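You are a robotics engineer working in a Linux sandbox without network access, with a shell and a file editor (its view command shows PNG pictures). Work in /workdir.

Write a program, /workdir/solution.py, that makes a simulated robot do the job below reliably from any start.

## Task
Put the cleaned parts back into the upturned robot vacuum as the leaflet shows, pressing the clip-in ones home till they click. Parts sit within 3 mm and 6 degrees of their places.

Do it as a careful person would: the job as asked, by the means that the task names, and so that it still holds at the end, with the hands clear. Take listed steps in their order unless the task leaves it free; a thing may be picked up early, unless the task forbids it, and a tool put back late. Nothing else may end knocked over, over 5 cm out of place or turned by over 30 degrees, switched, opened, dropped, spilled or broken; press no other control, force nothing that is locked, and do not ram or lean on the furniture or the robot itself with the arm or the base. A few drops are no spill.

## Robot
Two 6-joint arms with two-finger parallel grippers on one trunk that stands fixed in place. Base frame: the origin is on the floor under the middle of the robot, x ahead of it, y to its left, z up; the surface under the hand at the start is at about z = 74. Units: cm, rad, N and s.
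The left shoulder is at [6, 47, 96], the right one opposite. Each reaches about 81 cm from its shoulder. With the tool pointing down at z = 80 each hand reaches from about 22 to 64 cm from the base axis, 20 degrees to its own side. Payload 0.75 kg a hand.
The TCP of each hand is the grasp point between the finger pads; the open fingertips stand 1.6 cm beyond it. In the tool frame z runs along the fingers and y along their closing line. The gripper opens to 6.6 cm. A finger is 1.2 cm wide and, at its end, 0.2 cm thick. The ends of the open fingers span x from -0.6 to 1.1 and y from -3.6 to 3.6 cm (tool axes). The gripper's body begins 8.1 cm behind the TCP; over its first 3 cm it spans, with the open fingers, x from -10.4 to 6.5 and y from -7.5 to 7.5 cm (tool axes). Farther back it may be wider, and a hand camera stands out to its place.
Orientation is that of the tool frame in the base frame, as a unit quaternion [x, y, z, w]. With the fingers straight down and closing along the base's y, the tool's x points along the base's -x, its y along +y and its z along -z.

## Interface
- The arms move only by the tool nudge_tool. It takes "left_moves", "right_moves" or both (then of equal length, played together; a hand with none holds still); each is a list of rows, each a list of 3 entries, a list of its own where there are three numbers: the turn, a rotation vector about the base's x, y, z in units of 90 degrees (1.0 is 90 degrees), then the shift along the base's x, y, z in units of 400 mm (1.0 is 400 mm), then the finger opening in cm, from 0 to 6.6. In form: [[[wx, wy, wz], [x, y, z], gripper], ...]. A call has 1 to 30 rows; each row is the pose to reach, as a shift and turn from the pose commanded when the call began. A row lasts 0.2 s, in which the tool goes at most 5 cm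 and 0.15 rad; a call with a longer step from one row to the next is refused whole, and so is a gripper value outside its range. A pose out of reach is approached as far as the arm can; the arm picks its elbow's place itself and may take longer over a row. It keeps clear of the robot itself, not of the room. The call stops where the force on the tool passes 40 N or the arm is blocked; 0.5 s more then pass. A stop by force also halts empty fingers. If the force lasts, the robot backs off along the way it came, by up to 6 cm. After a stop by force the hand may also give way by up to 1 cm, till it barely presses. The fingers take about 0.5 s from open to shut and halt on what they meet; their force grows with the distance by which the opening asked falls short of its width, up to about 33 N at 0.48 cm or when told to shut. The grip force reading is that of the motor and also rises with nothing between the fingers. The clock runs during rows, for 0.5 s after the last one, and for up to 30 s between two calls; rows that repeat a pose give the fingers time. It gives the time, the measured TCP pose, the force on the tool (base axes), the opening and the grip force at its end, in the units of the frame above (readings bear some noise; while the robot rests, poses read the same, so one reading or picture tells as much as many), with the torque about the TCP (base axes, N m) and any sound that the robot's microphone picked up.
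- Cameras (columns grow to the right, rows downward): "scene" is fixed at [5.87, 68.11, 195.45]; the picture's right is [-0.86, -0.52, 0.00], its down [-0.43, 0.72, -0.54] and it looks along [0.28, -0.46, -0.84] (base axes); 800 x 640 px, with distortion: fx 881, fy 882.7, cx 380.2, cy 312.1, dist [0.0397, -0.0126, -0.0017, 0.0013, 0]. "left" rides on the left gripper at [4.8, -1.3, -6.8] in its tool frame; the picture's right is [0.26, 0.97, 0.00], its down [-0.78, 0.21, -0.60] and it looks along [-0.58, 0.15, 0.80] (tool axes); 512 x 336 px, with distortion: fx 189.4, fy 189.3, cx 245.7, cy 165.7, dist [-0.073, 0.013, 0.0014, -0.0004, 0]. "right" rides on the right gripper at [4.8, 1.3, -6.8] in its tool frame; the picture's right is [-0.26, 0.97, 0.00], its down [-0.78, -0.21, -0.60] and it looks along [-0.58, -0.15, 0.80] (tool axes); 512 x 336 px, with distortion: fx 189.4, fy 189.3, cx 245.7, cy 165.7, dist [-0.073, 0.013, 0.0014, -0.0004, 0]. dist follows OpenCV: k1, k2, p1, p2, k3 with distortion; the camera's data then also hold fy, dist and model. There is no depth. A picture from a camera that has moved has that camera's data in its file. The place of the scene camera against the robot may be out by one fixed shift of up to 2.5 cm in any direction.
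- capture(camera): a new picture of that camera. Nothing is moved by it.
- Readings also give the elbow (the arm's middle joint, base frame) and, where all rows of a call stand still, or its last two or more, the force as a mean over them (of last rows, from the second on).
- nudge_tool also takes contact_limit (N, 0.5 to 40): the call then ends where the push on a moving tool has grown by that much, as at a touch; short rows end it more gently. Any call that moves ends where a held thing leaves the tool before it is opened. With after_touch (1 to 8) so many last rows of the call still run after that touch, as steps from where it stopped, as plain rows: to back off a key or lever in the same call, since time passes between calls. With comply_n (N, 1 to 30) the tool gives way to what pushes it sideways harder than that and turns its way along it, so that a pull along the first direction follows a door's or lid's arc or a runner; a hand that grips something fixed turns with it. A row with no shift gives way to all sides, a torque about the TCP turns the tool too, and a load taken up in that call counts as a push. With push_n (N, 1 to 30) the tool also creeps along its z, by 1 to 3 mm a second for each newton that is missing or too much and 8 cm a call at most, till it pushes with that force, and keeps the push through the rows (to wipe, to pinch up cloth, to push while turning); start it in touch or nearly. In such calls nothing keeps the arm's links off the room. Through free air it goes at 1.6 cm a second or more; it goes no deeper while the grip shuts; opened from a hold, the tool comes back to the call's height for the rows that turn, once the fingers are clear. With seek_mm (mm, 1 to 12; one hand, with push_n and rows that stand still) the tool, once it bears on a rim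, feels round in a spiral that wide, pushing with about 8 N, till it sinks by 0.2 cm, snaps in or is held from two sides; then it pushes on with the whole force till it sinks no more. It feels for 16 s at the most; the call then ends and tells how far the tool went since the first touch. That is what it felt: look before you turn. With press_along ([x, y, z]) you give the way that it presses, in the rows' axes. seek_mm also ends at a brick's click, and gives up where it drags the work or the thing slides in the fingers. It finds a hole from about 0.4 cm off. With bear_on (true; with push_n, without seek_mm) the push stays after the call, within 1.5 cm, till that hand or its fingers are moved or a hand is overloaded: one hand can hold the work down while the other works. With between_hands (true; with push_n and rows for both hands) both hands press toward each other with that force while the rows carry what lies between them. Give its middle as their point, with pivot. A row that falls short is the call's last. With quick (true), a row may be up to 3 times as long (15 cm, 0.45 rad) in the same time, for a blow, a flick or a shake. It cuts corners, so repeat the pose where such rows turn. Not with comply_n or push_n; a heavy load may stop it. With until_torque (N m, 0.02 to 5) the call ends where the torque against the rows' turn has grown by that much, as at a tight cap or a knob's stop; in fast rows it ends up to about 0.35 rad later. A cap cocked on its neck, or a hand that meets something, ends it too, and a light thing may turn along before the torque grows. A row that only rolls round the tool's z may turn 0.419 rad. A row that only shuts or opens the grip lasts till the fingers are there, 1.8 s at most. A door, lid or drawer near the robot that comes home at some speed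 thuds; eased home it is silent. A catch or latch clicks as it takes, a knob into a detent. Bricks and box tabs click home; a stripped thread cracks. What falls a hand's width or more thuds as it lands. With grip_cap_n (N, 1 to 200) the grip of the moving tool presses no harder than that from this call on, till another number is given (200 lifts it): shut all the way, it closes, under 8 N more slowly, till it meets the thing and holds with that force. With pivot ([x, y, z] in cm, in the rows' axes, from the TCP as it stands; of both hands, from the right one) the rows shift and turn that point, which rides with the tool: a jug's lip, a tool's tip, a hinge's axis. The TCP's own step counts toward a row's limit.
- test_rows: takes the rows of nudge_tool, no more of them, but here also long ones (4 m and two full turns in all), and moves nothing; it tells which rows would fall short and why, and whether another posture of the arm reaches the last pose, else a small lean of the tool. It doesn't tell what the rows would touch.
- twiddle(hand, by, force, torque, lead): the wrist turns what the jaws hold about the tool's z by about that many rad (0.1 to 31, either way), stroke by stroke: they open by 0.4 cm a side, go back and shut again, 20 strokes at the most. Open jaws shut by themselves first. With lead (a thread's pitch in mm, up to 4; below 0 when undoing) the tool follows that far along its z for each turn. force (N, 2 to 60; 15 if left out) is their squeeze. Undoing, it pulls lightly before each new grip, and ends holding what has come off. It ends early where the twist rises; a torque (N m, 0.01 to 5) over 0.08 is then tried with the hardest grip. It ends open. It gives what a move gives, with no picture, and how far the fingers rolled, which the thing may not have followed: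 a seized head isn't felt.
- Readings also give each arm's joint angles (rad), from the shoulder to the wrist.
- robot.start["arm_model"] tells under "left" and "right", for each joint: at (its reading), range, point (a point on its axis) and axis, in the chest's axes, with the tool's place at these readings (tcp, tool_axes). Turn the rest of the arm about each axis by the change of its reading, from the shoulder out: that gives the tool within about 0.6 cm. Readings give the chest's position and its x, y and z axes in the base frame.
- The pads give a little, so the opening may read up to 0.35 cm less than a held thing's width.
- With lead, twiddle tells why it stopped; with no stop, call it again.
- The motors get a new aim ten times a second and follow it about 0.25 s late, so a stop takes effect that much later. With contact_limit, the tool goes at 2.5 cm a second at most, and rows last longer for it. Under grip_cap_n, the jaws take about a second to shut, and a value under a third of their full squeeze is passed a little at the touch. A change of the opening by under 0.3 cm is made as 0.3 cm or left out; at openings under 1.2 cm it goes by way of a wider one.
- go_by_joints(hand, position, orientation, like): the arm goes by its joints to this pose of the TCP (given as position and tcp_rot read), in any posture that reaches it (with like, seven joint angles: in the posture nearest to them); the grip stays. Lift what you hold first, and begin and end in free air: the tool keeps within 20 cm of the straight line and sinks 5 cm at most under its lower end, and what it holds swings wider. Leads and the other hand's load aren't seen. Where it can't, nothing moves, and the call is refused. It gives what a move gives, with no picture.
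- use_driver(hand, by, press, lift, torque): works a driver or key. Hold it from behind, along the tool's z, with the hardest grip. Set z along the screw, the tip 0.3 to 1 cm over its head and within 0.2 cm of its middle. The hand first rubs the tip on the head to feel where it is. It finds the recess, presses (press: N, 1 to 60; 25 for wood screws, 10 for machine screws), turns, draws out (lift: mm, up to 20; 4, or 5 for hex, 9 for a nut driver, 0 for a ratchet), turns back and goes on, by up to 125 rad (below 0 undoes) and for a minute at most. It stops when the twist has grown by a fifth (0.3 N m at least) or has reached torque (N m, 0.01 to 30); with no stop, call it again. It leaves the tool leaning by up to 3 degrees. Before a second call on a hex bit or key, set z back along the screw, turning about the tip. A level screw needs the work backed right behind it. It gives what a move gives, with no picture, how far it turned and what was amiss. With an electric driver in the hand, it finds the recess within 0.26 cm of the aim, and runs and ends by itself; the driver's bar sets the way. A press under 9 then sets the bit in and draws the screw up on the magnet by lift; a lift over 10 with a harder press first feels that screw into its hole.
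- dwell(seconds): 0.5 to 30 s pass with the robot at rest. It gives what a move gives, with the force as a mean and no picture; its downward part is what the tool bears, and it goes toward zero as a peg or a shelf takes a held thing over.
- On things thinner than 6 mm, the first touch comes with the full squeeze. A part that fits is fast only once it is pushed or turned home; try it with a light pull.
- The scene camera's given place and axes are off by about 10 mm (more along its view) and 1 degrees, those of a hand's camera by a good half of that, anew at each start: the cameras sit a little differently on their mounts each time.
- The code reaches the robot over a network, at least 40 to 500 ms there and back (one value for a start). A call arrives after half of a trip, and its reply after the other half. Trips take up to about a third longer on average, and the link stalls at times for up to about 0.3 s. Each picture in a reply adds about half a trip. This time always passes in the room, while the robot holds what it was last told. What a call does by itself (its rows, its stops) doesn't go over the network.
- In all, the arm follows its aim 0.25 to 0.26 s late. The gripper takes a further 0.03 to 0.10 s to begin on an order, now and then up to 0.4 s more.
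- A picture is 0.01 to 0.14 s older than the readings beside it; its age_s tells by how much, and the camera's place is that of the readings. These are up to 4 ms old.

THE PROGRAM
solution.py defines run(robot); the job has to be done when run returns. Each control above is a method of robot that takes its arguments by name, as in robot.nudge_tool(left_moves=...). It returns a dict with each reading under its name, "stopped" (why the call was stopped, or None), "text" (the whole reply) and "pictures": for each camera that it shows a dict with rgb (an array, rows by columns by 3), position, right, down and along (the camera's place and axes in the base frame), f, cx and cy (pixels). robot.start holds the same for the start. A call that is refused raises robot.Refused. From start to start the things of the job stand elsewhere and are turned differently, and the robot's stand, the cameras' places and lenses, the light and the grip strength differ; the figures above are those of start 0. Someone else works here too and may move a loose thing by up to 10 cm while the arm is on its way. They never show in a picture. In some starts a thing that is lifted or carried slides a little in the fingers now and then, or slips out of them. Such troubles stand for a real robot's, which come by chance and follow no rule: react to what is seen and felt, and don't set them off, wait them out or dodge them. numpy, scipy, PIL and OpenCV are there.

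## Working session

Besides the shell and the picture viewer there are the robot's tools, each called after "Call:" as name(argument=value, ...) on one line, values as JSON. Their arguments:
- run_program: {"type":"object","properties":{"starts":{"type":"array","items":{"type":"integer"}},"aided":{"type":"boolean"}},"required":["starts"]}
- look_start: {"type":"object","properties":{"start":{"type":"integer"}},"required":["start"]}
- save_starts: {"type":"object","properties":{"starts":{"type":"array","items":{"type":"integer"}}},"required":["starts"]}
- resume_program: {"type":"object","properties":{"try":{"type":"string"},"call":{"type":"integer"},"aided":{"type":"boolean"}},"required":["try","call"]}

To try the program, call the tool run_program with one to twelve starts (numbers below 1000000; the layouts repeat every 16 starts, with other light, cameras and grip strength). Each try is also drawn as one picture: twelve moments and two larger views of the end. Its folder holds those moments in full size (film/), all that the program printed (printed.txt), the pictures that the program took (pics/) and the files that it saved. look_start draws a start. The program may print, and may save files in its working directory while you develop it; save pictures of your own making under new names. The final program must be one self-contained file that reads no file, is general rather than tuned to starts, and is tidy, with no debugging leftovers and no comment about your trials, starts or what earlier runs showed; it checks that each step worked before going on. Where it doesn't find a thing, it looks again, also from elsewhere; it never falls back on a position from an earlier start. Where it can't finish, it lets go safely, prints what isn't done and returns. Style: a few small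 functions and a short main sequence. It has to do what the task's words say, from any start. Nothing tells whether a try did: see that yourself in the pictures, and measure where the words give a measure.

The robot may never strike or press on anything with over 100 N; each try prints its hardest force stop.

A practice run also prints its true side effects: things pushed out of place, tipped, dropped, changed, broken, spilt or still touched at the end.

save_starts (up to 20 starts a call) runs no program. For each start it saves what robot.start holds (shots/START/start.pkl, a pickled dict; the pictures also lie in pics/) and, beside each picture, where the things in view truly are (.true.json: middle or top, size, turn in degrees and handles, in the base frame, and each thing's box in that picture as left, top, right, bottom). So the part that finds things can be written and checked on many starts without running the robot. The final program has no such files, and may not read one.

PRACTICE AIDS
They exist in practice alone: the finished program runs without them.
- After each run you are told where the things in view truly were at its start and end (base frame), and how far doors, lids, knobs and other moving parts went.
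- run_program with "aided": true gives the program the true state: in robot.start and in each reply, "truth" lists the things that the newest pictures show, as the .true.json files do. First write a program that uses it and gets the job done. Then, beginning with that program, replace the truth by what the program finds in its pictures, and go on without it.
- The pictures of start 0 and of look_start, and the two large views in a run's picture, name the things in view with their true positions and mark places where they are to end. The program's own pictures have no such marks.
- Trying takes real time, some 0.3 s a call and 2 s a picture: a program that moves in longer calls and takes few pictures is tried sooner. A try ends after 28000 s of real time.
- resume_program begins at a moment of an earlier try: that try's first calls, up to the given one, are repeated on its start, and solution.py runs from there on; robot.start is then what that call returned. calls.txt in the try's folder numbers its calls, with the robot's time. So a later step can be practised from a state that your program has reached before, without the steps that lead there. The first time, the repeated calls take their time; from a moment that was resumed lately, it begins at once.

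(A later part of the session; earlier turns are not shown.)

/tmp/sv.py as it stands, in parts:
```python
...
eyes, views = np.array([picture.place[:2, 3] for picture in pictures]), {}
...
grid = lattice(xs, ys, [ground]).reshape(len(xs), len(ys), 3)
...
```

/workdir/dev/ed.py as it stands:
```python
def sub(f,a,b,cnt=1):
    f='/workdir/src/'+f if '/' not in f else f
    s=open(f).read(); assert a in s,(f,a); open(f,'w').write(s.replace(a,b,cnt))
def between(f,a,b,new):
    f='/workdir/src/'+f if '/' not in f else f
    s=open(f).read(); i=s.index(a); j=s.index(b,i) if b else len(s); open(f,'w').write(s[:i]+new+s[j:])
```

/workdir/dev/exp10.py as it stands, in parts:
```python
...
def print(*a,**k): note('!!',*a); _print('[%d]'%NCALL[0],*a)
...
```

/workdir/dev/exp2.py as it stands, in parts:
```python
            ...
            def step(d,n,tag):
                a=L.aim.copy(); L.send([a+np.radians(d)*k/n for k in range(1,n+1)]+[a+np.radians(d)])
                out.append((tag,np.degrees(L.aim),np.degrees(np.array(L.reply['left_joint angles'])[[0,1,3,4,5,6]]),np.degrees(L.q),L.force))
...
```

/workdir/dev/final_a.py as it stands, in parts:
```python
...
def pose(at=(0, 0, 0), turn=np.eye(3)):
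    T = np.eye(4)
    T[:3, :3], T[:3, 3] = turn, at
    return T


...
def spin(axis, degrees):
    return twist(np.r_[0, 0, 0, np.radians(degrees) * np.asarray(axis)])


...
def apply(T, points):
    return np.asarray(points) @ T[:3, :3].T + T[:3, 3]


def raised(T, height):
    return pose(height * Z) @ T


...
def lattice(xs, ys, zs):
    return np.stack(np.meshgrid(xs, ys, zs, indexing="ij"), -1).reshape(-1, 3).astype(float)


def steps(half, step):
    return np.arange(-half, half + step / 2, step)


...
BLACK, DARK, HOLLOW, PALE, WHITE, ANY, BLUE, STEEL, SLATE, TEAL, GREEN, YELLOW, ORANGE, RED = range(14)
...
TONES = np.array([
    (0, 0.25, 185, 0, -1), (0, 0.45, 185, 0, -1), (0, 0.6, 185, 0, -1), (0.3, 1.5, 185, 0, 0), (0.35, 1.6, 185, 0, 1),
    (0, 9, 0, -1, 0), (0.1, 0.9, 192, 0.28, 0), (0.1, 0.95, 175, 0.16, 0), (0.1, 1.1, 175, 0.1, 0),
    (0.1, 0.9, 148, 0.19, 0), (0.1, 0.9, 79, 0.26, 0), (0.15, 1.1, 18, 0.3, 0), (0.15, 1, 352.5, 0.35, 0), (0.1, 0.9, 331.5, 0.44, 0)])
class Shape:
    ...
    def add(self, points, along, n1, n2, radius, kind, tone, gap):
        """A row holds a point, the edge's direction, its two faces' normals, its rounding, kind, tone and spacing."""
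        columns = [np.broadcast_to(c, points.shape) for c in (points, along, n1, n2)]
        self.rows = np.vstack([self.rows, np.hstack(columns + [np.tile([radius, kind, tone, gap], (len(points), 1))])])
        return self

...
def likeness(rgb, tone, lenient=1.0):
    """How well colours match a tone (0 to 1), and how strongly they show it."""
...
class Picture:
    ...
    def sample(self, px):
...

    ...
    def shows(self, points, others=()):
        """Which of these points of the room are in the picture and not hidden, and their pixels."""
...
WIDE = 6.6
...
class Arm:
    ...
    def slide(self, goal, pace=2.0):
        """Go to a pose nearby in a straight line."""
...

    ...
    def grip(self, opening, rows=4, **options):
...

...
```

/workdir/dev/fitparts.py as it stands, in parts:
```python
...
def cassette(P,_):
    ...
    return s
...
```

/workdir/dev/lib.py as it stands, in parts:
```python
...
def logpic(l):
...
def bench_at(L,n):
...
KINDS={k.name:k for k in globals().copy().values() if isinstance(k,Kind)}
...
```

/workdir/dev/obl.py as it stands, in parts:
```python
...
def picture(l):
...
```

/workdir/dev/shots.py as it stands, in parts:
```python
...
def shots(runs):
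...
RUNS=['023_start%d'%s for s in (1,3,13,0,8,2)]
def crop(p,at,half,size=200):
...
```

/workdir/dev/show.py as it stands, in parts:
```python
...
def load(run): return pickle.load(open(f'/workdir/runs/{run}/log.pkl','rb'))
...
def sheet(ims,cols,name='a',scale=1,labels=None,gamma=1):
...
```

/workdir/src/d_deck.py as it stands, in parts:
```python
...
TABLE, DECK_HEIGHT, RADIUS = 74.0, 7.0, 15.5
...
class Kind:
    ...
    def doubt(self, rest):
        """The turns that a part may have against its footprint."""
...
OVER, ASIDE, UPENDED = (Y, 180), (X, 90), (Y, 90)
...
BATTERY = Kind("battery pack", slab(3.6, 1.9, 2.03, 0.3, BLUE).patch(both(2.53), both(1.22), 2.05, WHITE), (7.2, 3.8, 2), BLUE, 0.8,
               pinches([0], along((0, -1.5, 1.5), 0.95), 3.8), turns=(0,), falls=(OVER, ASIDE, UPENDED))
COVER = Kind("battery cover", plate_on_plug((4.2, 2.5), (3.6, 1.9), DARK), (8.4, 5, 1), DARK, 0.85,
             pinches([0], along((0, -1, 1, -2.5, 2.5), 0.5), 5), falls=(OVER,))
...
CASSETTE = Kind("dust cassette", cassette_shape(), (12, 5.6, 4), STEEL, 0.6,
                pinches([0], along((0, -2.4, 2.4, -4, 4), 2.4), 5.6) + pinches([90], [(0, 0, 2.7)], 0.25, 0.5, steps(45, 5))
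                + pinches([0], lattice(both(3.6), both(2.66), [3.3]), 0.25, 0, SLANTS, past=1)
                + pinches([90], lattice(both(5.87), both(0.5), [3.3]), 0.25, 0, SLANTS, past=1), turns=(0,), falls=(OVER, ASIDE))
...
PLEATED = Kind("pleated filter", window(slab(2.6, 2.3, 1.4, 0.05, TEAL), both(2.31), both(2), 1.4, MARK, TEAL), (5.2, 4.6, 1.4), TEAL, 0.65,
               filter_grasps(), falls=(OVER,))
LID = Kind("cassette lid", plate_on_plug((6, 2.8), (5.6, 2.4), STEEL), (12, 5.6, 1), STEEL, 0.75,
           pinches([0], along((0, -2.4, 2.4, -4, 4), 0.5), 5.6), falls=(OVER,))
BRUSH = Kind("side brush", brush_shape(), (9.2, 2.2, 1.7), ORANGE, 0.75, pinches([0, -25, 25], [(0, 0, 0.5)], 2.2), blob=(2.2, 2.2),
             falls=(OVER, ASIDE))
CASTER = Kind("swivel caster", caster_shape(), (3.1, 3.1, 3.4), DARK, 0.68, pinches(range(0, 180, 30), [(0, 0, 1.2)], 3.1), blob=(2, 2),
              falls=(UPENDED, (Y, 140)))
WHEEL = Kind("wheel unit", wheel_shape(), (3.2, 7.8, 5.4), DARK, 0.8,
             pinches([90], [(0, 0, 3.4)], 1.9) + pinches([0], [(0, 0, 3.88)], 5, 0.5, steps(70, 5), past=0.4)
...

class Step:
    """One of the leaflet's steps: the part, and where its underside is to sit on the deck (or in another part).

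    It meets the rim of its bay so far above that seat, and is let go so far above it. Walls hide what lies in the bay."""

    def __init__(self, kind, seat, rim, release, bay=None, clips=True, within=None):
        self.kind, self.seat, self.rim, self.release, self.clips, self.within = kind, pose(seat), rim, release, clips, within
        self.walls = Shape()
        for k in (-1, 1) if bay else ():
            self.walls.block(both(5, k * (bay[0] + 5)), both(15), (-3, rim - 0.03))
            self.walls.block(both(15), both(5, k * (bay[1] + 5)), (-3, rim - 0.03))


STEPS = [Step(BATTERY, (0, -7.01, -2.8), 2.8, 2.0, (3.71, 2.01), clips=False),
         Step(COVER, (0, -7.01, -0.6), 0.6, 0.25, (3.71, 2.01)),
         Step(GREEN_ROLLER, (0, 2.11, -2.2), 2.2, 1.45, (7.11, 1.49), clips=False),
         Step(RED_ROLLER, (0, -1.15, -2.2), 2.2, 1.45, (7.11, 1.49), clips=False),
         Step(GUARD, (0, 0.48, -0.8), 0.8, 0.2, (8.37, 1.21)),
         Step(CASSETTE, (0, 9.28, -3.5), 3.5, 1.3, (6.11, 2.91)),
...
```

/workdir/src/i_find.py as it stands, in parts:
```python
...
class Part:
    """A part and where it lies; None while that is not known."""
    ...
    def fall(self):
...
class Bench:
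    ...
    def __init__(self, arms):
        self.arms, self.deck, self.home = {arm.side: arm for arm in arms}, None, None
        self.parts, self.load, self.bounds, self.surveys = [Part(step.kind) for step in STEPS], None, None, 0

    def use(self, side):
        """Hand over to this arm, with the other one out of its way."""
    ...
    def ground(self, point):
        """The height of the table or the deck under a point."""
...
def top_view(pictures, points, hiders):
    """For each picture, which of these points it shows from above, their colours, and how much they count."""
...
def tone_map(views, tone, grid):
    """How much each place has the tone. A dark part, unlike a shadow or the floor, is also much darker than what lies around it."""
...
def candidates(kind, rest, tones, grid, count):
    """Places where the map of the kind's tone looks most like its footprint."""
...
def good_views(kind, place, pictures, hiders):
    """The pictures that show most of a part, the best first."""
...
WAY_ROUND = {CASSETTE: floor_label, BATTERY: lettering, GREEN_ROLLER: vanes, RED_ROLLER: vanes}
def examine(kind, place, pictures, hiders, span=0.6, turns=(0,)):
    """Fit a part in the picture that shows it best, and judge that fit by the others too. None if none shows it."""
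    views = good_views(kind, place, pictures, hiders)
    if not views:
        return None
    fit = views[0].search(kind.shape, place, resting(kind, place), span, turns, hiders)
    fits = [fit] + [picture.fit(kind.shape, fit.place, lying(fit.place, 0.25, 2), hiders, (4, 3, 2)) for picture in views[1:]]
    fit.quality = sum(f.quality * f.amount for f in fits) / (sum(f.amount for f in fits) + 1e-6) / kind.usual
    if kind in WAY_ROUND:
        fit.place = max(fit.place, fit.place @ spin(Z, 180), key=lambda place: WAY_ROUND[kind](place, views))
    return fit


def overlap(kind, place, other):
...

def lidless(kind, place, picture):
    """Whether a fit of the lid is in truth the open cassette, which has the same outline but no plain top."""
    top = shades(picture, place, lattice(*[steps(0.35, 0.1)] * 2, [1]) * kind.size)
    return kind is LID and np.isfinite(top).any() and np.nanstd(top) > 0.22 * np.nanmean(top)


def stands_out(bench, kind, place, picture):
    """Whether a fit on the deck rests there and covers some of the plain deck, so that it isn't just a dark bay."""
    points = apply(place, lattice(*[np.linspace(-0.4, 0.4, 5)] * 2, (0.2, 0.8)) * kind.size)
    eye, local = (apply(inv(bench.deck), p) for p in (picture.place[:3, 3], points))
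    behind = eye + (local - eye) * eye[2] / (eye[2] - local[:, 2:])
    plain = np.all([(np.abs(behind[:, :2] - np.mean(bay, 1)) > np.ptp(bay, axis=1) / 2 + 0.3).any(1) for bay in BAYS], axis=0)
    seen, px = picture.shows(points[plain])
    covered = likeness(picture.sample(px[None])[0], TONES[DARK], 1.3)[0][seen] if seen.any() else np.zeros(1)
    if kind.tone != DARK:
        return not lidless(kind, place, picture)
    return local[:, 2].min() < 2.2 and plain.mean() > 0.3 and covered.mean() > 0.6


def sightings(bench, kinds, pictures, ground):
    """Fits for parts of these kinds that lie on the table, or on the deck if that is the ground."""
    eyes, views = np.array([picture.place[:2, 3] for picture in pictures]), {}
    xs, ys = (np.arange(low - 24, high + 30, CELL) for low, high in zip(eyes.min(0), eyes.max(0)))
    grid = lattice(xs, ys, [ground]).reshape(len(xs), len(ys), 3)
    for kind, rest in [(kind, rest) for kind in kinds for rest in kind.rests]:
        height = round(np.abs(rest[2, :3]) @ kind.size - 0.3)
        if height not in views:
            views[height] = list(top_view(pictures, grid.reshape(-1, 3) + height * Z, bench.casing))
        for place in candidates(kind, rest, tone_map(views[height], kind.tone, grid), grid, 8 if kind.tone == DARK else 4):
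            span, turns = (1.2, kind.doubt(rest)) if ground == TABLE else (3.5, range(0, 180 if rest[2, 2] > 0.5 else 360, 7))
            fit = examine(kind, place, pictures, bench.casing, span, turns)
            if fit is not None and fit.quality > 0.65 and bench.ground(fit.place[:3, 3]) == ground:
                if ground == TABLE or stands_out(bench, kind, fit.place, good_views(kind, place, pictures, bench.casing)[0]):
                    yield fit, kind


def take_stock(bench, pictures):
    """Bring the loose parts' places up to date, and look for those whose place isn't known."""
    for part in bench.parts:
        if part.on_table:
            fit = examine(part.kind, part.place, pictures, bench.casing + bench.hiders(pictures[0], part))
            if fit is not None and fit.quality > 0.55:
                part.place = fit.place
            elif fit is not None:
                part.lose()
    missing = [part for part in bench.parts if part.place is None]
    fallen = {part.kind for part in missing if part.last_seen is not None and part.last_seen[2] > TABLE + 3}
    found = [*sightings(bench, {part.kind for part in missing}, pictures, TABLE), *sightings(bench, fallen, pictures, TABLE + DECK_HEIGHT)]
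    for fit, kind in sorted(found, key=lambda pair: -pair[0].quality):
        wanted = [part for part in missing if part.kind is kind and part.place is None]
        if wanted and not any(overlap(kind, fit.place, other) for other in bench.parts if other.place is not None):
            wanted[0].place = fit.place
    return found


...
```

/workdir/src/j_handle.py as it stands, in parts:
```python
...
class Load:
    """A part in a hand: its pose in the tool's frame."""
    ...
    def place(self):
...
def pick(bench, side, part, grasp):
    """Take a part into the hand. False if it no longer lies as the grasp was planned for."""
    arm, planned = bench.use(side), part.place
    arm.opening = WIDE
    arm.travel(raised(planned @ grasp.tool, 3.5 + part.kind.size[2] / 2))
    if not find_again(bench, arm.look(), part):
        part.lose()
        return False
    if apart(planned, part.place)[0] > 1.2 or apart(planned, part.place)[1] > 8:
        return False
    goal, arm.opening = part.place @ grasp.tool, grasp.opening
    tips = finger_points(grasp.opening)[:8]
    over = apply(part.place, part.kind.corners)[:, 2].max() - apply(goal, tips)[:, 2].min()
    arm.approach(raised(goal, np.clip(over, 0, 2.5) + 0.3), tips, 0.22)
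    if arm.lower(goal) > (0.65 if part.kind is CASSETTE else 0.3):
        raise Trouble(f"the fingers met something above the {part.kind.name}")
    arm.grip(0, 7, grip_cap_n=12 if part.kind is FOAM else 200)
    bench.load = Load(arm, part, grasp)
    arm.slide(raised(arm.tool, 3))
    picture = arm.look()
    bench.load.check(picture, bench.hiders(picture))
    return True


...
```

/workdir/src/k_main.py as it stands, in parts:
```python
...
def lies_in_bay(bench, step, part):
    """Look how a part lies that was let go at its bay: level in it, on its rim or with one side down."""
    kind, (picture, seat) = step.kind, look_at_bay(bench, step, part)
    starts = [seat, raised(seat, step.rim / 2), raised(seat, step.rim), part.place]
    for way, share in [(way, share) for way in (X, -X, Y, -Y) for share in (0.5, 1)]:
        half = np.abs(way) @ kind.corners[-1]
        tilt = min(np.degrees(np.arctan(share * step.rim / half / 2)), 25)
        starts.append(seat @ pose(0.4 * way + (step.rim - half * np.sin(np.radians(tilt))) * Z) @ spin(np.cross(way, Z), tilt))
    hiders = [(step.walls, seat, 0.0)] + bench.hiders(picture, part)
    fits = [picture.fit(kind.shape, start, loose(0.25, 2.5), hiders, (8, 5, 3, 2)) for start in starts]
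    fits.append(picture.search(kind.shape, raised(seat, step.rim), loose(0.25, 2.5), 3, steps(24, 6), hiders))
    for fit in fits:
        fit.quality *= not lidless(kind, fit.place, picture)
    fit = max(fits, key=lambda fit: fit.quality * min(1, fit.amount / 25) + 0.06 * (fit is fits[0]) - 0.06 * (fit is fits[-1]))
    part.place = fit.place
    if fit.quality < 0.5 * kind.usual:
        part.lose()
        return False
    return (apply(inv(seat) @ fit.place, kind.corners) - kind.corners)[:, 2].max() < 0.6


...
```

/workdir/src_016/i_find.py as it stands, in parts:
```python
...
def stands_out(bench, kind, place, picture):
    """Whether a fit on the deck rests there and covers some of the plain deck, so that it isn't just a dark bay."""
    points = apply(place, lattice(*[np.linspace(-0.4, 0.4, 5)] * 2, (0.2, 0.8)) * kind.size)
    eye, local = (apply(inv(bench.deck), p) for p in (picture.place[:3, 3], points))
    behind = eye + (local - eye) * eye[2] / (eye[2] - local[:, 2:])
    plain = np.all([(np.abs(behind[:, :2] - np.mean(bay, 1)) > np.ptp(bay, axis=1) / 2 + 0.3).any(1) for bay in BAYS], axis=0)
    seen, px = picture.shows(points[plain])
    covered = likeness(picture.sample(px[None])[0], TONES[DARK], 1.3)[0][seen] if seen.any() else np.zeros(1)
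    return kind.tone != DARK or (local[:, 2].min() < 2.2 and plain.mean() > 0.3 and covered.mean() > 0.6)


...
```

View /workdir/pics/a.png

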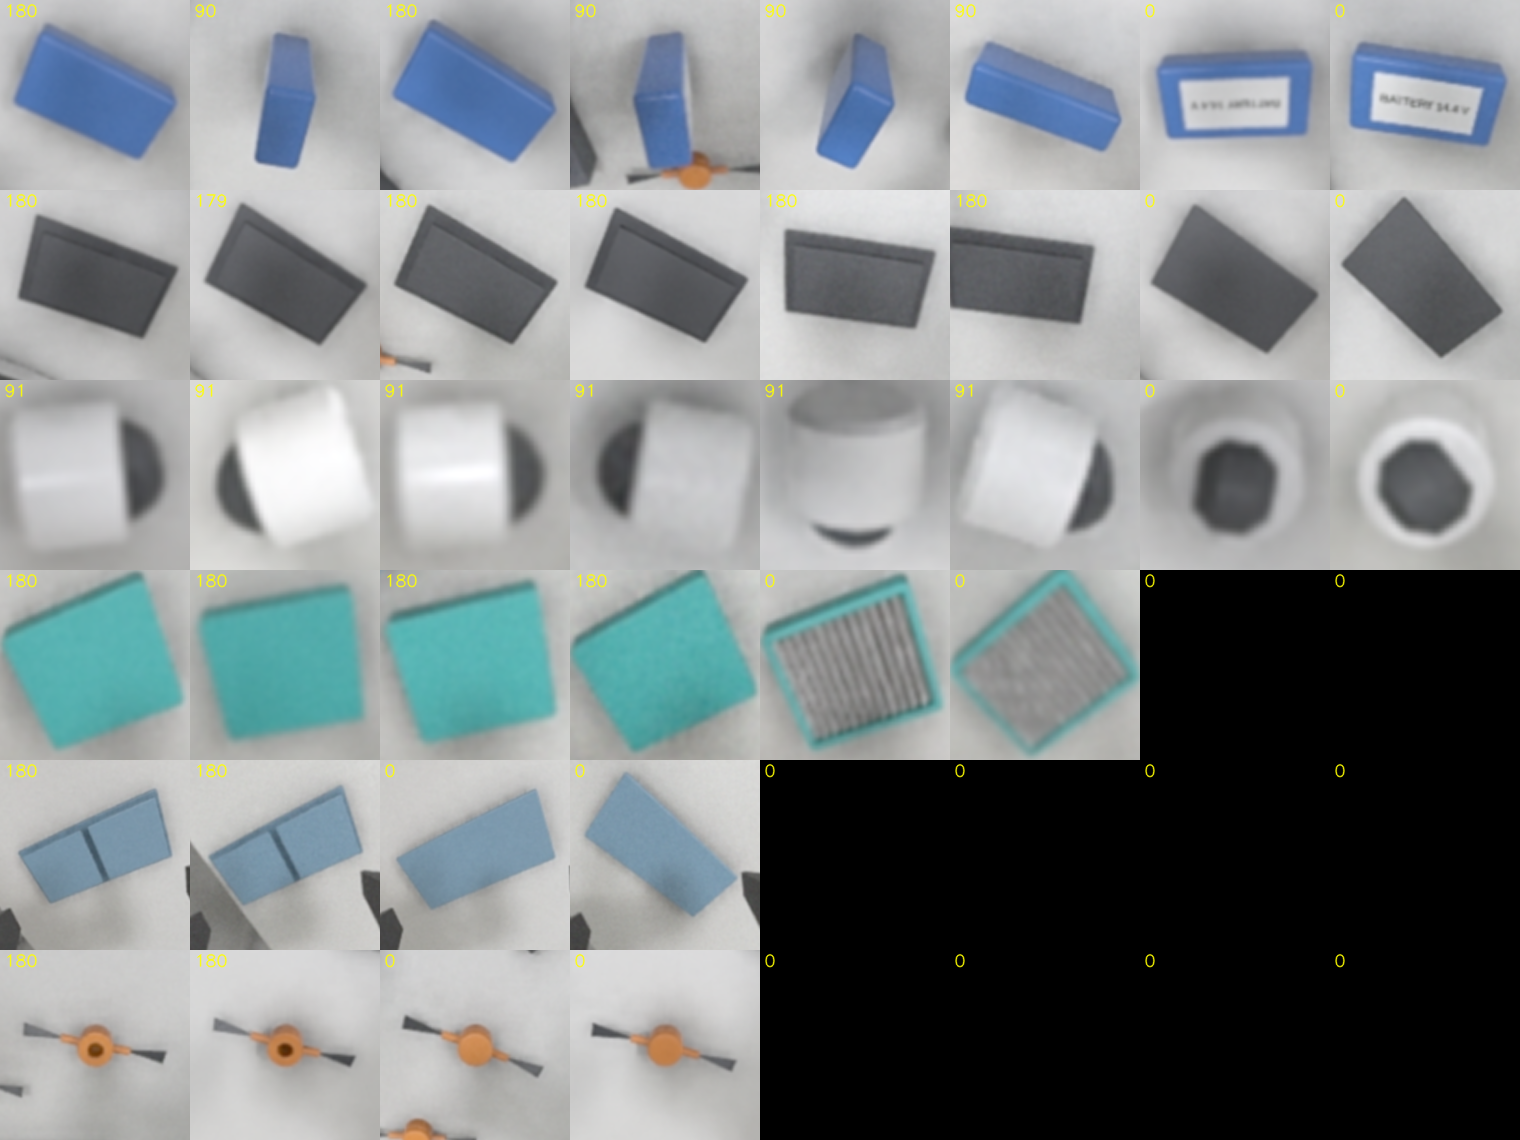

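```bash
cd /workdir/dev; cat > /tmp/t.py <<'EOF'
from shots import *
def pattern(kind, place, picture, span=0.43, q=97):
    half = span * (kind.size[:2] if kind.blob is None else 0.8*np.array(kind.blob))
    xs, ys = steps(half[0], 0.1), steps(half[1], 0.1)
    seen, px = picture.shows(apply(place, lattice(xs, ys, [kind.size[2] * (place[2, 2] > 0)])))
    rgb = np.where(seen[:, None], np.log(0.03 + picture.sample(px[None])[0]), np.nan).reshape(len(xs), len(ys), 3)
    jumps = np.r_[np.abs(rgb[5:] - rgb[:-5]).max(-1).ravel(), np.abs(rgb[:, 5:] - rgb[:, :-5]).max(-1).ravel()]
    return np.nanpercentile(jumps, q)
def flipped(kind,place): return place@pose(kind.size*Z)@spin(Y,180)
out={}
for s in shots(RUNS):
    b=bench_at(s['L'],s['n']); items=[(p.kind,p.place) for p in b.parts if p.place is not None and p.place[2,2]>.9 and p.kind is not s['kind']]
    if s['place'] is not None and abs(s['place'][2,2])>.9: items.append((s['kind'],s['place']))
    for k,T in items:
        if k not in (BATTERY,COVER,PLEATED,LID,BRUSH,CASSETTE): continue
        for P in ([s['P'][0]],s['P'][1:4],[s['P'][4]]):
            V=good_views(k,T,P,b.casing)
            if not V: continue
            W=WAY_ROUND.copy(); WAY_ROUND.clear()
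            f=examine(k,T,P,b.casing,1.0,(-5,0,5)); g=examine(k,flipped(k,T),P,b.casing,1.2,(-5,0,5)); WAY_ROUND.update(W)
            if f.quality<.6: continue
            out.setdefault((k.name,T[2,2]>0),[]).append((f.quality,pattern(k,f.place,V[0]),g.quality if g else 0,pattern(k,g.place,V[0]) if g else np.nan))
pickle.dump(out,open('/tmp/pat.pkl','wb'))
for k in sorted(out):
    a=np.array(out[k]); print(k,len(a)); 
    for j,nm in enumerate(('q right','pattern right','q wrong','pattern wrong')): print('    ',nm,np.nanpercentile(a[:,j],[0,5,25,50,75,95,100]).round(2))
EOF
time PYTHONPATH=.:$PYTHONPATH python3 /tmp/t.py 2>&1 | grep -v -i warn
```

```text
  return _nanquantile_unchecked(
('battery cover', np.False_) 30
     q right [0.7  0.71 0.73 0.74 0.77 0.81 0.85]
     pattern right [0.16 0.18 0.23 0.28 0.37 0.68 0.9 ]
     q wrong [1.09 1.09 1.11 1.12 1.13 1.14 1.15]
     pattern wrong [0.14 0.15 0.17 0.2  0.21 0.29 0.4 ]
('battery cover', np.True_) 71
     q right [0.93 1.04 1.12 1.13 1.14 1.15 1.15]
     pattern right [0.03 0.04 0.05 0.06 0.07 0.09 0.1 ]
     q wrong [0.5  0.6  0.64 0.68 0.75 0.78 0.84]
     pattern wrong [0.04 0.05 0.08 0.31 0.72 0.93 1.03]
('battery pack', np.False_) 6
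     q right [0.88 0.91 0.99 1.02 1.07 1.09 1.09]
     pattern right [0.16 0.17 0.18 0.19 0.22 0.23 0.24]
     q wrong [0.54 0.55 0.6  0.62 0.63 0.64 0.64]
     pattern wrong [0.16 0.17 0.19 0.19 0.2  0.23 0.24]
('battery pack', np.True_) 46
     q right [0.95 1.04 1.1  1.12 1.14 1.16 1.17]
     pattern right [1.07 1.1  1.21 1.24 1.27 1.33 1.39]
     q wrong [0.94 0.98 1.04 1.06 1.09 1.12 1.15]
     pattern wrong [1.04 1.08 1.21 1.25 1.27 1.33 1.39]
('cassette lid', np.False_) 6
     q right [0.91 0.91 0.92 0.93 0.94 0.96 0.96]
     pattern right [0.47 0.48 0.52 0.54 0.58 0.6  0.61]
     q wrong [1.1  1.11 1.14 1.16 1.18 1.21 1.22]
     pattern wrong [0.46 0.47 0.51 0.54 0.57 0.6  0.61]
('cassette lid', np.True_) 62
     q right [0.76 0.81 0.86 0.91 1.   1.06 1.09]
     pattern right [0.03 0.03 0.04 0.05 0.08 0.23 0.29]
     q wrong [0.43 0.49 0.64 0.76 0.85 1.02 1.05]
     pattern wrong [0.04 0.04 0.06 0.1  0.15 0.25 0.34]
('dust cassette', np.True_) 37
     q right [0.91 1.01 1.12 1.21 1.29 1.34 1.37]
     pattern right [0.26 0.28 0.34 0.52 0.67 0.88 0.92]
     q wrong [0.   0.   0.   1.15 1.29 1.4  1.44]
     pattern wrong [0.27 0.3  0.51 0.65 0.73 0.89 0.91]
('pleated filter', np.False_) 12
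     q right [1.18 1.2  1.23 1.24 1.25 1.27 1.29]
     pattern right [0.07 0.07 0.08 0.09 0.11 0.14 0.14]
     q wrong [0.67 0.68 0.69 0.7  0.71 0.72 0.72]
     pattern wrong [0.07 0.07 0.07 0.09 0.11 0.14 0.14]
('pleated filter', np.True_) 36
     q right [0.61 0.71 0.81 0.97 1.04 1.1  1.18]
     pattern right [0.14 0.17 0.26 0.28 0.31 0.33 0.39]
     q wrong [0.64 0.85 0.98 1.09 1.14 1.22 1.31]
     pattern wrong [0.12 0.16 0.25 0.28 0.31 0.35 0.37]
('side brush', np.False_) 6
     q right [0.98 0.98 0.99 1.01 1.01 1.03 1.04]
     pattern right [1.6  1.6  1.66 1.86 1.93 1.94 1.94]
     q wrong [0.78 0.79 0.84 0.86 0.87 0.88 0.89]
     pattern wrong [1.5  1.52 1.6  1.79 1.91 1.93 1.93]
('side brush', np.True_) 195
     q right [0.6  0.68 0.91 1.   1.07 1.12 1.15]
     pattern right [0.2  0.35 0.43 0.49 0.53 0.57 0.61]
     q wrong [0.74 0.89 0.93 0.96 0.99 1.02 1.12]
     pattern wrong [0.2  0.32 0.43 0.49 0.53 0.59 0.68]
real	0m38.940s
user	0m38.434s
sys	0m0.660s
```

```bash
cd /workdir/dev; cat > /tmp/t.py <<'EOF'
from shots import *
def plain(kind, place, picture):
    seen, px = picture.shows(apply(place, lattice(*[steps(0.7, 0.2)] * 2, [place[2, 2] > 0]) * kind.corners[-1]))
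    rgb = picture.sample(px[None])[0][seen]
    if not len(rgb): return (np.nan,)*3
    like=likeness(rgb, TONES[kind.tone], 1.7)[0]
    g=rgb.mean(1)
    return like.mean(), g.std()/g.mean(), np.mean((like>.3)&(np.abs(g/np.median(g)-1)<.2))
def flipped(kind,place): return place@pose(kind.size*Z)@spin(Y,180)
out={}
for s in shots(RUNS):
    b=bench_at(s['L'],s['n']); items=[(p.kind,p.place) for p in b.parts if p.place is not None and p.place[2,2]>.9 and p.kind is not s['kind']]
    if s['place'] is not None and abs(s['place'][2,2])>.9: items.append((s['kind'],s['place']))
    for k,T in items:
        if k not in (BATTERY,COVER,PLEATED,LID,BRUSH,CASSETTE): continue
        for P in ([s['P'][0]],s['P'][1:4],[s['P'][4]]):
            V=good_views(k,T,P,b.casing)
            if not V: continue
            W=WAY_ROUND.copy(); WAY_ROUND.clear()
            f=examine(k,T,P,b.casing,1.0,(-5,0,5)); WAY_ROUND.update(W)
            if f.quality<.6: continue
            out.setdefault((k.name,T[2,2]>0),[]).append(plain(k,f.place,V[0]))
for k in sorted(out):
    a=np.array(out[k]); print(k,len(a)); 
    for j,nm in enumerate(('like','spread','share')): print('    ',nm,np.nanpercentile(a[:,j],[0,5,25,50,75,95,100]).round(2))
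EOF
time PYTHONPATH=.:$PYTHONPATH python3 /tmp/t.py 2>&1 | grep -v -i warn
cd /workdir; for r in runs/01[5-9]* runs/020*; do grep -A6 -E "choose_route.*(battery cover|cassette lid)" $r/trace.txt 2>/dev/null | grep -m20 -oE "check n0 q[0-9.]+ w[0-9.]+" ; done | awk '{print $4}' | sort | uniq -c
```

```text
('battery cover', np.False_) 30
     like [1. 1. 1. 1. 1. 1. 1.]
     spread [0.04 0.05 0.07 0.09 0.1  0.13 0.19]
     share [0.8  0.87 0.95 0.97 1.   1.   1.  ]
('battery cover', np.True_) 71
     like [0.99 1.   1.   1.   1.   1.   1.  ]
     spread [0.01 0.01 0.04 0.05 0.07 0.11 0.14]
     share [0.84 0.92 1.   1.   1.   1.   1.  ]
('battery pack', np.False_) 6
     like [0.99 0.99 0.99 0.99 0.99 0.99 0.99]
     spread [0.02 0.02 0.03 0.04 0.05 0.06 0.06]
     share [1. 1. 1. 1. 1. 1. 1.]
('battery pack', np.True_) 46
     like [0.21 0.35 0.42 0.44 0.45 0.47 0.62]
     spread [0.17 0.2  0.22 0.23 0.24 0.25 0.26]
     share [0.06 0.1  0.17 0.19 0.19 0.19 0.34]
('cassette lid', np.False_) 6
     like [1. 1. 1. 1. 1. 1. 1.]
     spread [0.02 0.02 0.04 0.05 0.07 0.08 0.08]
     share [0.98 0.99 1.   1.   1.   1.   1.  ]
('cassette lid', np.True_) 62
     like [0.97 0.99 1.   1.   1.   1.   1.  ]
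     spread [0.01 0.01 0.02 0.04 0.07 0.25 0.28]
     share [0.58 0.58 1.   1.   1.   1.   1.  ]
('dust cassette', np.True_) 37
     like [0.71 0.75 0.84 0.96 0.99 1.   1.  ]
     spread [0.06 0.08 0.13 0.3  0.39 0.49 0.53]
     share [0.27 0.36 0.52 0.68 0.88 0.97 1.  ]
('pleated filter', np.False_) 12
     like [0.99 0.99 0.99 0.99 0.99 0.99 1.  ]
     spread [0.02 0.02 0.04 0.04 0.06 0.07 0.08]
     share [0.98 0.98 1.   1.   1.   1.   1.  ]
('pleated filter', np.True_) 36
     like [0.03 0.03 0.04 0.05 0.07 0.44 0.53]
     spread [0.04 0.04 0.06 0.07 0.1  0.13 0.14]
     share [0.   0.   0.   0.   0.   0.48 0.62]
('side brush', np.False_) 6
     like [0.99 0.99 0.99 1.   1.   1.   1.  ]
     spread [0.27 0.27 0.27 0.28 0.29 0.31 0.32]
     share [0.72 0.72 0.74 0.76 0.77 0.77 0.77]
('side brush', np.True_) 195
     like [0.96 0.98 0.99 0.99 1.   1.   1.  ]
     spread [0.   0.04 0.05 0.07 0.08 0.09 0.1 ]
     share [0.91 0.92 0.95 0.97 0.98 1.   1.  ]
      1 w4.86
     16 w4.87
     35 w4.88
     11 w4.89
      8 w4.90
      2 w5.46
     18 w5.47
     17 w5.48
     19 w5.49
     13 w5.50
      1 w5.59
real	0m27.528s
user	0m27.291s
sys	0m0.402s
```

```bash
cd /workdir/dev; grep -h -A6 -E "choose_route.*(battery cover|cassette lid)" ../runs/023*/trace.txt | grep -oE "check n0 q[0-9.]+ w[0-9.]+" | tr '\n' ' '; echo; cat > /tmp/t.py <<'EOF'
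from shots import *
def plain(kind, place, picture):
    out=[]
    for span,n,lag,q in ((0.7,25,2,98),(0.6,21,3,97),(0.7,29,3,99),(0.8,33,3,97)):
        seen, px = picture.shows(apply(place, lattice(*[np.linspace(-span,span,n)] * 2, [place[2, 2] > 0]) * kind.corners[-1]))
        rgb = picture.sample(px[None])[0]
        g=np.where(seen,np.log(0.03+rgb.mean(1)),np.nan).reshape(n,n)
        out.append(np.nanpercentile(np.abs(np.r_[(g[lag:]-g[:-lag]).ravel(),(g[:,lag:]-g[:,:-lag]).ravel()]),q))
    return out
if not os.path.exists('/tmp/ex.pkl'):
  ex=[]
  for s in shots(RUNS):
    b=bench_at(s['L'],s['n']); items=[(p.kind,p.place) for p in b.parts if p.place is not None and p.place[2,2]>.9 and p.kind is not s['kind']]
    if s['place'] is not None and abs(s['place'][2,2])>.9: items.append((s['kind'],s['place']))
    for k,T in items:
        if k not in (BATTERY,COVER,PLEATED,LID,BRUSH,CASSETTE): continue
        for P in ([s['P'][0]],s['P'][1:4],[s['P'][4]]):
            V=good_views(k,T,P,b.casing)
            if not V: continue
            W=WAY_ROUND.copy(); WAY_ROUND.clear()
            f=examine(k,T,P,b.casing,1.0,(-5,0,5)); WAY_ROUND.update(W)
            if f.quality>.65: ex.append((s['run'],V[0].n,k.name,f.place))
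  pickle.dump(ex,open('/tmp/ex.pkl','wb'))
out={};Ls={}
for run,n,name,T in pickle.load(open('/tmp/ex.pkl','rb')):
    if run not in Ls: Ls={run:{l['n']:l for l in load(run) if l['call']=='capture'}}
    out.setdefault((name,T[2,2]>0),[]).append(plain(KINDS[name],T,logpic(Ls[run][n])))
for k in sorted(out):
    a=np.array(out[k]); print(k[0].ljust(15),str(k[1]).ljust(5),str(len(a)).ljust(4),*[np.nanpercentile(a[:,j],[0,10,50,90,100]).round(2) for j in range(a.shape[1])])
EOF
time PYTHONPATH=.:$PYTHONPATH python3 /tmp/t.py 2>&1 | grep -v -i warn
```

```text
check n0 q0.84 w4.75 check n0 q0.77 w4.75 check n0 q0.84 w3.73 check n0 q0.79 w3.73 check n0 q0.70 w3.70 check n0 q0.70 w3.70 check n0 q0.75 w4.75 check n0 q0.52 w4.75 check n0 q0.65 w3.72 check n0 q0.77 w3.72 check n0 q0.83 w3.70 check n0 q0.70 w3.70 check n0 q0.68 w3.71 check n0 q0.79 w3.71 check n0 q0.82 w3.71 check n0 q0.77 w3.71 
  return _nanquantile_unchecked(
battery cover   False 30   [0.04 0.06 0.08 0.09 0.35] [0.03 0.04 0.07 0.09 0.11] [0.05 0.07 0.1  0.12 0.4 ] [0.11 0.13 0.16 0.25 0.66]
battery cover   True  71   [0.02 0.02 0.05 0.07 0.08] [0.02 0.03 0.05 0.08 0.1 ] [0.02 0.03 0.06 0.08 0.1 ] [0.02 0.03 0.05 0.07 0.09]
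battery pack    False 6    [0.02 0.02 0.02 0.04 0.05] [0.02 0.02 0.03 0.05 0.05] [0.02 0.03 0.03 0.06 0.06] [0.02 0.03 0.03 0.06 0.06]
battery pack    True  46   [0.42 0.46 0.52 0.58 0.64] [0.26 0.3  0.35 0.41 0.43] [0.49 0.55 0.6  0.67 0.74] [0.55 0.61 0.69 0.73 0.75]
cassette lid    False 6    [0.62 0.65 0.68 0.7  0.7 ] [0.6  0.63 0.67 0.69 0.7 ] [0.65 0.67 0.7  0.73 0.73] [0.43 0.48 0.57 0.62 0.65]
cassette lid    True  62   [0.02 0.02 0.04 0.24 0.3 ] [0.01 0.02 0.04 0.29 0.38] [0.02 0.03 0.05 0.3  0.39] [0.02 0.03 0.04 0.26 0.32]
dust cassette   True  37   [0.09 0.13 0.46 0.81 0.95] [0.08 0.14 0.46 0.84 1.05] [0.11 0.17 0.56 1.01 1.35] [0.16 0.18 0.53 0.81 0.88]
pleated filter  False 12   [0.02 0.03 0.03 0.05 0.06] [0.03 0.03 0.04 0.07 0.07] [0.03 0.03 0.04 0.07 0.08] [0.03 0.03 0.04 0.06 0.06]
pleated filter  True  35   [0.05 0.06 0.12 0.2  0.27] [0.05 0.06 0.13 0.2  0.29] [0.06 0.08 0.14 0.19 0.24] [0.06 0.08 0.12 0.16 0.2 ]
side brush      False 6    [0.36 0.38 0.41 0.5  0.55] [0.53 0.55 0.6  0.72 0.78] [0.48 0.51 0.55 0.65 0.7 ] [0.41 0.44 0.49 0.57 0.61]
side brush      True  191  [0.03 0.04 0.06 0.08 0.11] [0.01 0.02 0.04 0.06 0.08] [0.04 0.06 0.09 0.11 0.15] [0.05 0.07 0.09 0.12 0.17]
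real	0m31.114s
user	0m30.633s
sys	0m0.620s
```

```bash
cd /workdir/dev; cat > /tmp/t.py <<'EOF'
from shots import *
def plain(kind, place, picture):
    out=[]
    for span,n,lag,q in ((0.85,24,4,98),(0.85,24,6,97),(0.8,20,4,99),(0.8,20,8,97)):
        r,a=np.meshgrid(np.linspace(0,span,n),np.radians(np.arange(0,360,10)),indexing='ij')
        pts=np.stack([r*np.cos(a),r*np.sin(a),r*0+(place[2,2]>0)],-1).reshape(-1,3)*kind.corners[-1]
        seen, px = picture.shows(apply(place,pts))
        rgb = picture.sample(px[None])[0]
        g=np.where(seen[:,None],np.log(0.03+rgb),np.nan).reshape(n,-1,3)
        out.append(np.nanpercentile(np.abs(g[lag:]-g[:-lag]).max(-1),q))
    return out
out={};Ls={};low=[]
for run,n,name,T in pickle.load(open('/tmp/ex.pkl','rb')):
    if run not in Ls: Ls={run:{l['n']:l for l in load(run) if l['call']=='capture'}}
    p=logpic(Ls[run][n]); v=plain(KINDS[name],T,p); out.setdefault((name,T[2,2]>0),[]).append(v)
    if name=='dust cassette' or (name=='cassette lid' and v[0]>.15): low.append((v[0],name,crop(p,apply(T,2*Z),8,190)))
low.sort(key=lambda x:x[0]); low=[x for x in low if x[1][0]=='d'][:8]+[x for x in low if x[1][0]=='c'][:8]; sheet([x[2] for x in low],8,labels=['%.2f'%x[0] for x in low])
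for k in sorted(out):
    a=np.array(out[k]); print(k[0].ljust(15),str(k[1]).ljust(5),str(len(a)).ljust(4),*[np.nanpercentile(a[:,j],[0,10,50,90,100]).round(2) for j in range(a.shape[1])])
EOF
time PYTHONPATH=.:$PYTHONPATH python3 /tmp/t.py 2>&1 | grep -v -i warn
```

```text
  return _nanquantile_unchecked(
battery cover   False 30   [0.12 0.16 0.21 0.34 0.68] [0.12 0.15 0.16 0.22 0.56] [0.1  0.15 0.17 0.21 0.73] [0.08 0.11 0.14 0.21 0.41]
battery cover   True  71   [0.03 0.03 0.06 0.09 0.11] [0.03 0.04 0.07 0.1  0.14] [0.03 0.04 0.07 0.1  0.13] [0.03 0.05 0.08 0.13 0.2 ]
battery pack    False 6    [0.05 0.06 0.07 0.1  0.12] [0.05 0.05 0.07 0.1  0.11] [0.05 0.05 0.07 0.09 0.09] [0.05 0.05 0.06 0.11 0.12]
battery pack    True  46   [0.92 1.01 1.23 1.34 1.39] [1.   1.09 1.21 1.28 1.37] [0.99 1.07 1.24 1.33 1.39] [0.95 1.02 1.2  1.27 1.33]
cassette lid    False 6    [0.73 0.74 0.76 0.78 0.79] [0.73 0.73 0.75 0.77 0.79] [0.76 0.76 0.79 0.8  0.8 ] [0.75 0.75 0.78 0.79 0.8 ]
cassette lid    True  62   [0.03 0.04 0.06 0.29 0.4 ] [0.03 0.04 0.06 0.33 0.48] [0.03 0.04 0.06 0.32 0.47] [0.03 0.04 0.08 0.41 0.61]
dust cassette   True  37   [0.21 0.24 0.65 0.95 1.63] [0.24 0.29 0.68 0.97 1.45] [0.22 0.26 0.75 1.06 1.83] [0.22 0.26 0.69 1.06 1.28]
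pleated filter  False 12   [0.05 0.06 0.08 0.12 0.13] [0.06 0.07 0.08 0.14 0.14] [0.06 0.07 0.08 0.14 0.16] [0.06 0.08 0.09 0.17 0.18]
pleated filter  True  35   [0.11 0.13 0.18 0.24 0.4 ] [0.11 0.14 0.18 0.25 0.4 ] [0.11 0.13 0.17 0.25 0.4 ] [0.1  0.13 0.18 0.25 0.35]
side brush      False 6    [1.01 1.04 1.09 1.24 1.24] [1.37 1.39 1.43 1.6  1.62] [1.18 1.19 1.24 1.42 1.42] [1.66 1.66 1.85 1.91 1.95]
side brush      True  191  [0.09 0.21 0.29 0.34 0.38] [0.09 0.25 0.37 0.43 0.5 ] [0.06 0.22 0.31 0.35 0.41] [0.08 0.21 0.44 0.51 0.57]
real	0m4.240s
user	0m4.300s
sys	0m0.109s
```

View /workdir/pics/a.png

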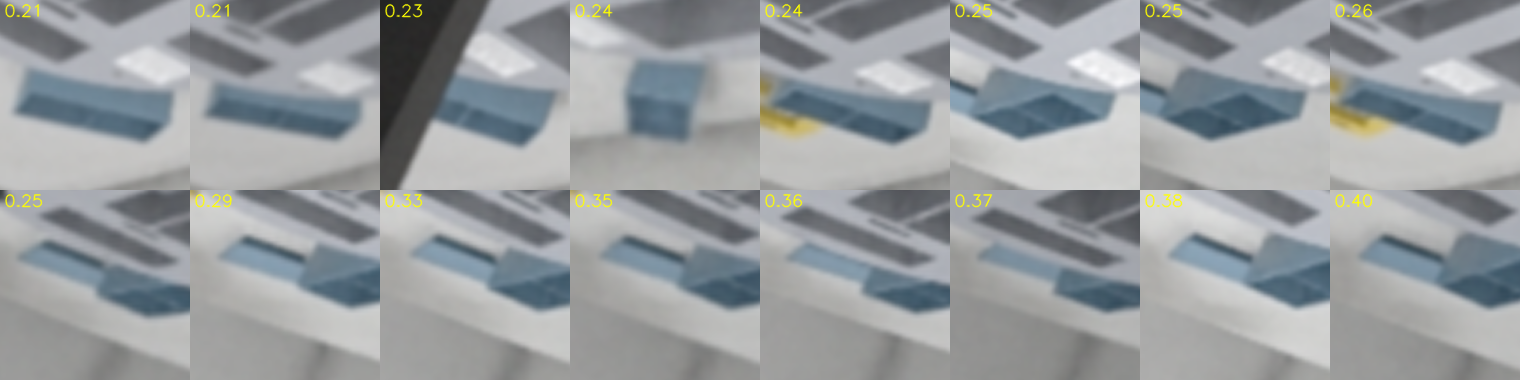

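```bash
cd /workdir/dev; cat > /tmp/e1.py <<'EOF'
from ed import *
sub('d_deck.py',''',
              falls=(UPENDED, (Y, 140)))''',''',
              falls=(UPENDED,))''')
between('i_find.py','def lidless(','def stands_out','''PLAIN_FACES = {BATTERY: [-1], PLEATED: [-1], CASSETTE: [-1], BRUSH: [1], LID: [1, -1]}


def wrong_face(kind, place, picture):
    """Whether the face that is up is plain where it should not be, or the reverse. That also tells the lid from the open cassette."""
    up = round(place[2, 2])
    seen, px = picture.shows(apply(place, lattice(*[steps(0.7, 0.2)] * 2, [up > 0]) * kind.corners[-1]))
    if kind not in PLAIN_FACES or not up or not seen.any():
        return False
    rgb = picture.sample(px[None])[0][seen]
    plain = rgb.mean(1).std() < 0.2 * rgb.mean() and likeness(rgb, TONES[kind.tone], 1.7)[0].mean() > 0.75
    return plain != (up in PLAIN_FACES[kind])


''')
sub('i_find.py','''    if kind.tone != DARK:
        return not lidless(kind, place, picture)
    return local[:, 2].min() < 2.2 and plain.mean() > 0.3 and covered.mean() > 0.6''','''    return kind.tone != DARK or (local[:, 2].min() < 2.2 and plain.mean() > 0.3 and covered.mean() > 0.6)''')
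between('i_find.py','''    for kind, rest in [(kind, rest) for kind in kinds''','def take_stock','''    lies = [(kind, rest, False) for kind in kinds for rest in kind.rests]
    for kind, rest, fallen in lies + [(kind, fall.rest, True) for kind in kinds & bench.handled - PLATES for fall in kind.falls]:
        height = round(np.abs(rest[2, :3]) @ kind.size - 0.3)
        if height not in views:
            views[height] = list(top_view(pictures, grid.reshape(-1, 3) + height * Z, bench.casing))
        span, turns = 3.5 if ground > TABLE else 2, range(0, 180 if round(rest[2, 2]) else 360, 7)
        if ground == TABLE and not fallen:
            span, turns = 1.2, kind.doubt(rest)
        for place in candidates(kind, rest, tone_map(views[height], kind.tone, grid), grid, 8 if kind.tone == DARK else 4):
            fit = examine(kind, place, pictures, bench.casing, span, turns)
            if fit is not None and fit.quality > 0.65 and bench.ground(fit.place[:3, 3]) == ground:
                view = good_views(kind, place, pictures, bench.casing)[0]
                if not (kind in bench.handled and wrong_face(kind, fit.place, view)):
                    if ground == TABLE or stands_out(bench, kind, fit.place, view):
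                        yield fit, kind


''')
sub('i_find.py','''    if kind in WAY_ROUND:''','''    if kind in WAY_ROUND and place[2, 2] > 0.7:''')
sub('i_find.py','''        self.parts, self.load, self.bounds, self.surveys = [Part(step.kind) for step in STEPS], None, None, 0
''','''        self.parts, self.load, self.bounds, self.surveys = [Part(step.kind) for step in STEPS], None, None, 0
        self.handled = set()    # the kinds that have been in a hand, and so may have fallen over
''')
sub('d_deck.py','''

class Step:''','''PLATES = {COVER, LID}   # upside down they look much the same, but the fingers then meet the narrower plug


class Step:''')
sub('k_main.py','not lidless(kind','not wrong_face(kind')
sub('j_handle.py','''    bench.load = Load(arm, part, grasp)
''','''    bench.handled.add(part.kind)
    if part.kind in PLATES and arm.width > grasp.width - 1.6 and (arm.width < grasp.width - 0.6) != (part.place[2, 2] < 0):
        part.place = part.place @ part.kind.falls[0].rest
        arm.grip(WIDE)
        arm.slide(raised(arm.tool, 3), 1.0)
        return False
    bench.load = Load(arm, part, grasp)
''')
EOF
PYTHONPATH=.:$PYTHONPATH python3 /tmp/e1.py; cat > recog.py <<'EOF'
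from shots import *
tl=lambda T:round(np.degrees(np.arccos(np.clip(T[2,2],-1,1))))
for s in shots(sys.argv[1:] or RUNS):
    k=s['kind']; out=[]
    if k in PLATES: continue
    for P in (s['P'][:1],s['P'][1:4]):
        b=bench_at(s['L'],s['n']); b.handled={k}
        part=next(p for p in b.parts if p.kind is k and p.place is None)
        found=sorted(sightings(b,{k},P,TABLE),key=lambda f:-f[0].quality)
        found=[f for f,_ in found if not any(overlap(k,f.place,o) for o in b.parts if o.place is not None)]
        d=lambda f:np.linalg.norm(apply(f.place,k.size*Z/2)[:2]-s['t']['centre'][:2])
        ok=found and d(found[0])<1.6 and abs(tl(found[0].place)-s['t']['tilt'])<20
        out.append(('ok  ' if ok else 'BAD ')+' '.join('%d:%.2f(%.0f)'%(tl(f.place),f.quality,d(f)) for f in found[:4]))
    print(s['run'][4:],s['n'],k.name,s['t']['tilt'],'|',' | '.join(out),flush=True)
EOF
(python3 recog.py 023_start1 023_start3 023_start13 > /tmp/r1.txt 2>&1 &  python3 recog.py 023_start0 023_start8 023_start2 > /tmp/r2.txt 2>&1; wait); cat /tmp/r1.txt /tmp/r2.txt
```

```text
Traceback (most recent call last):
  File "/workdir/dev/recog.py", line 8, in <module>
    part=next(p for p in b.parts if p.kind is k and p.place is None)
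StopIteration
start0 170 battery pack 90 | ok  90:0.91(1) 90:0.91(1) 90:0.91(1) | ok  90:1.10(1) 90:0.92(1)
Traceback (most recent call last):
  File "/workdir/dev/recog.py", line 8, in <module>
    part=next(p for p in b.parts if p.kind is k and p.place is None)
StopIteration
```

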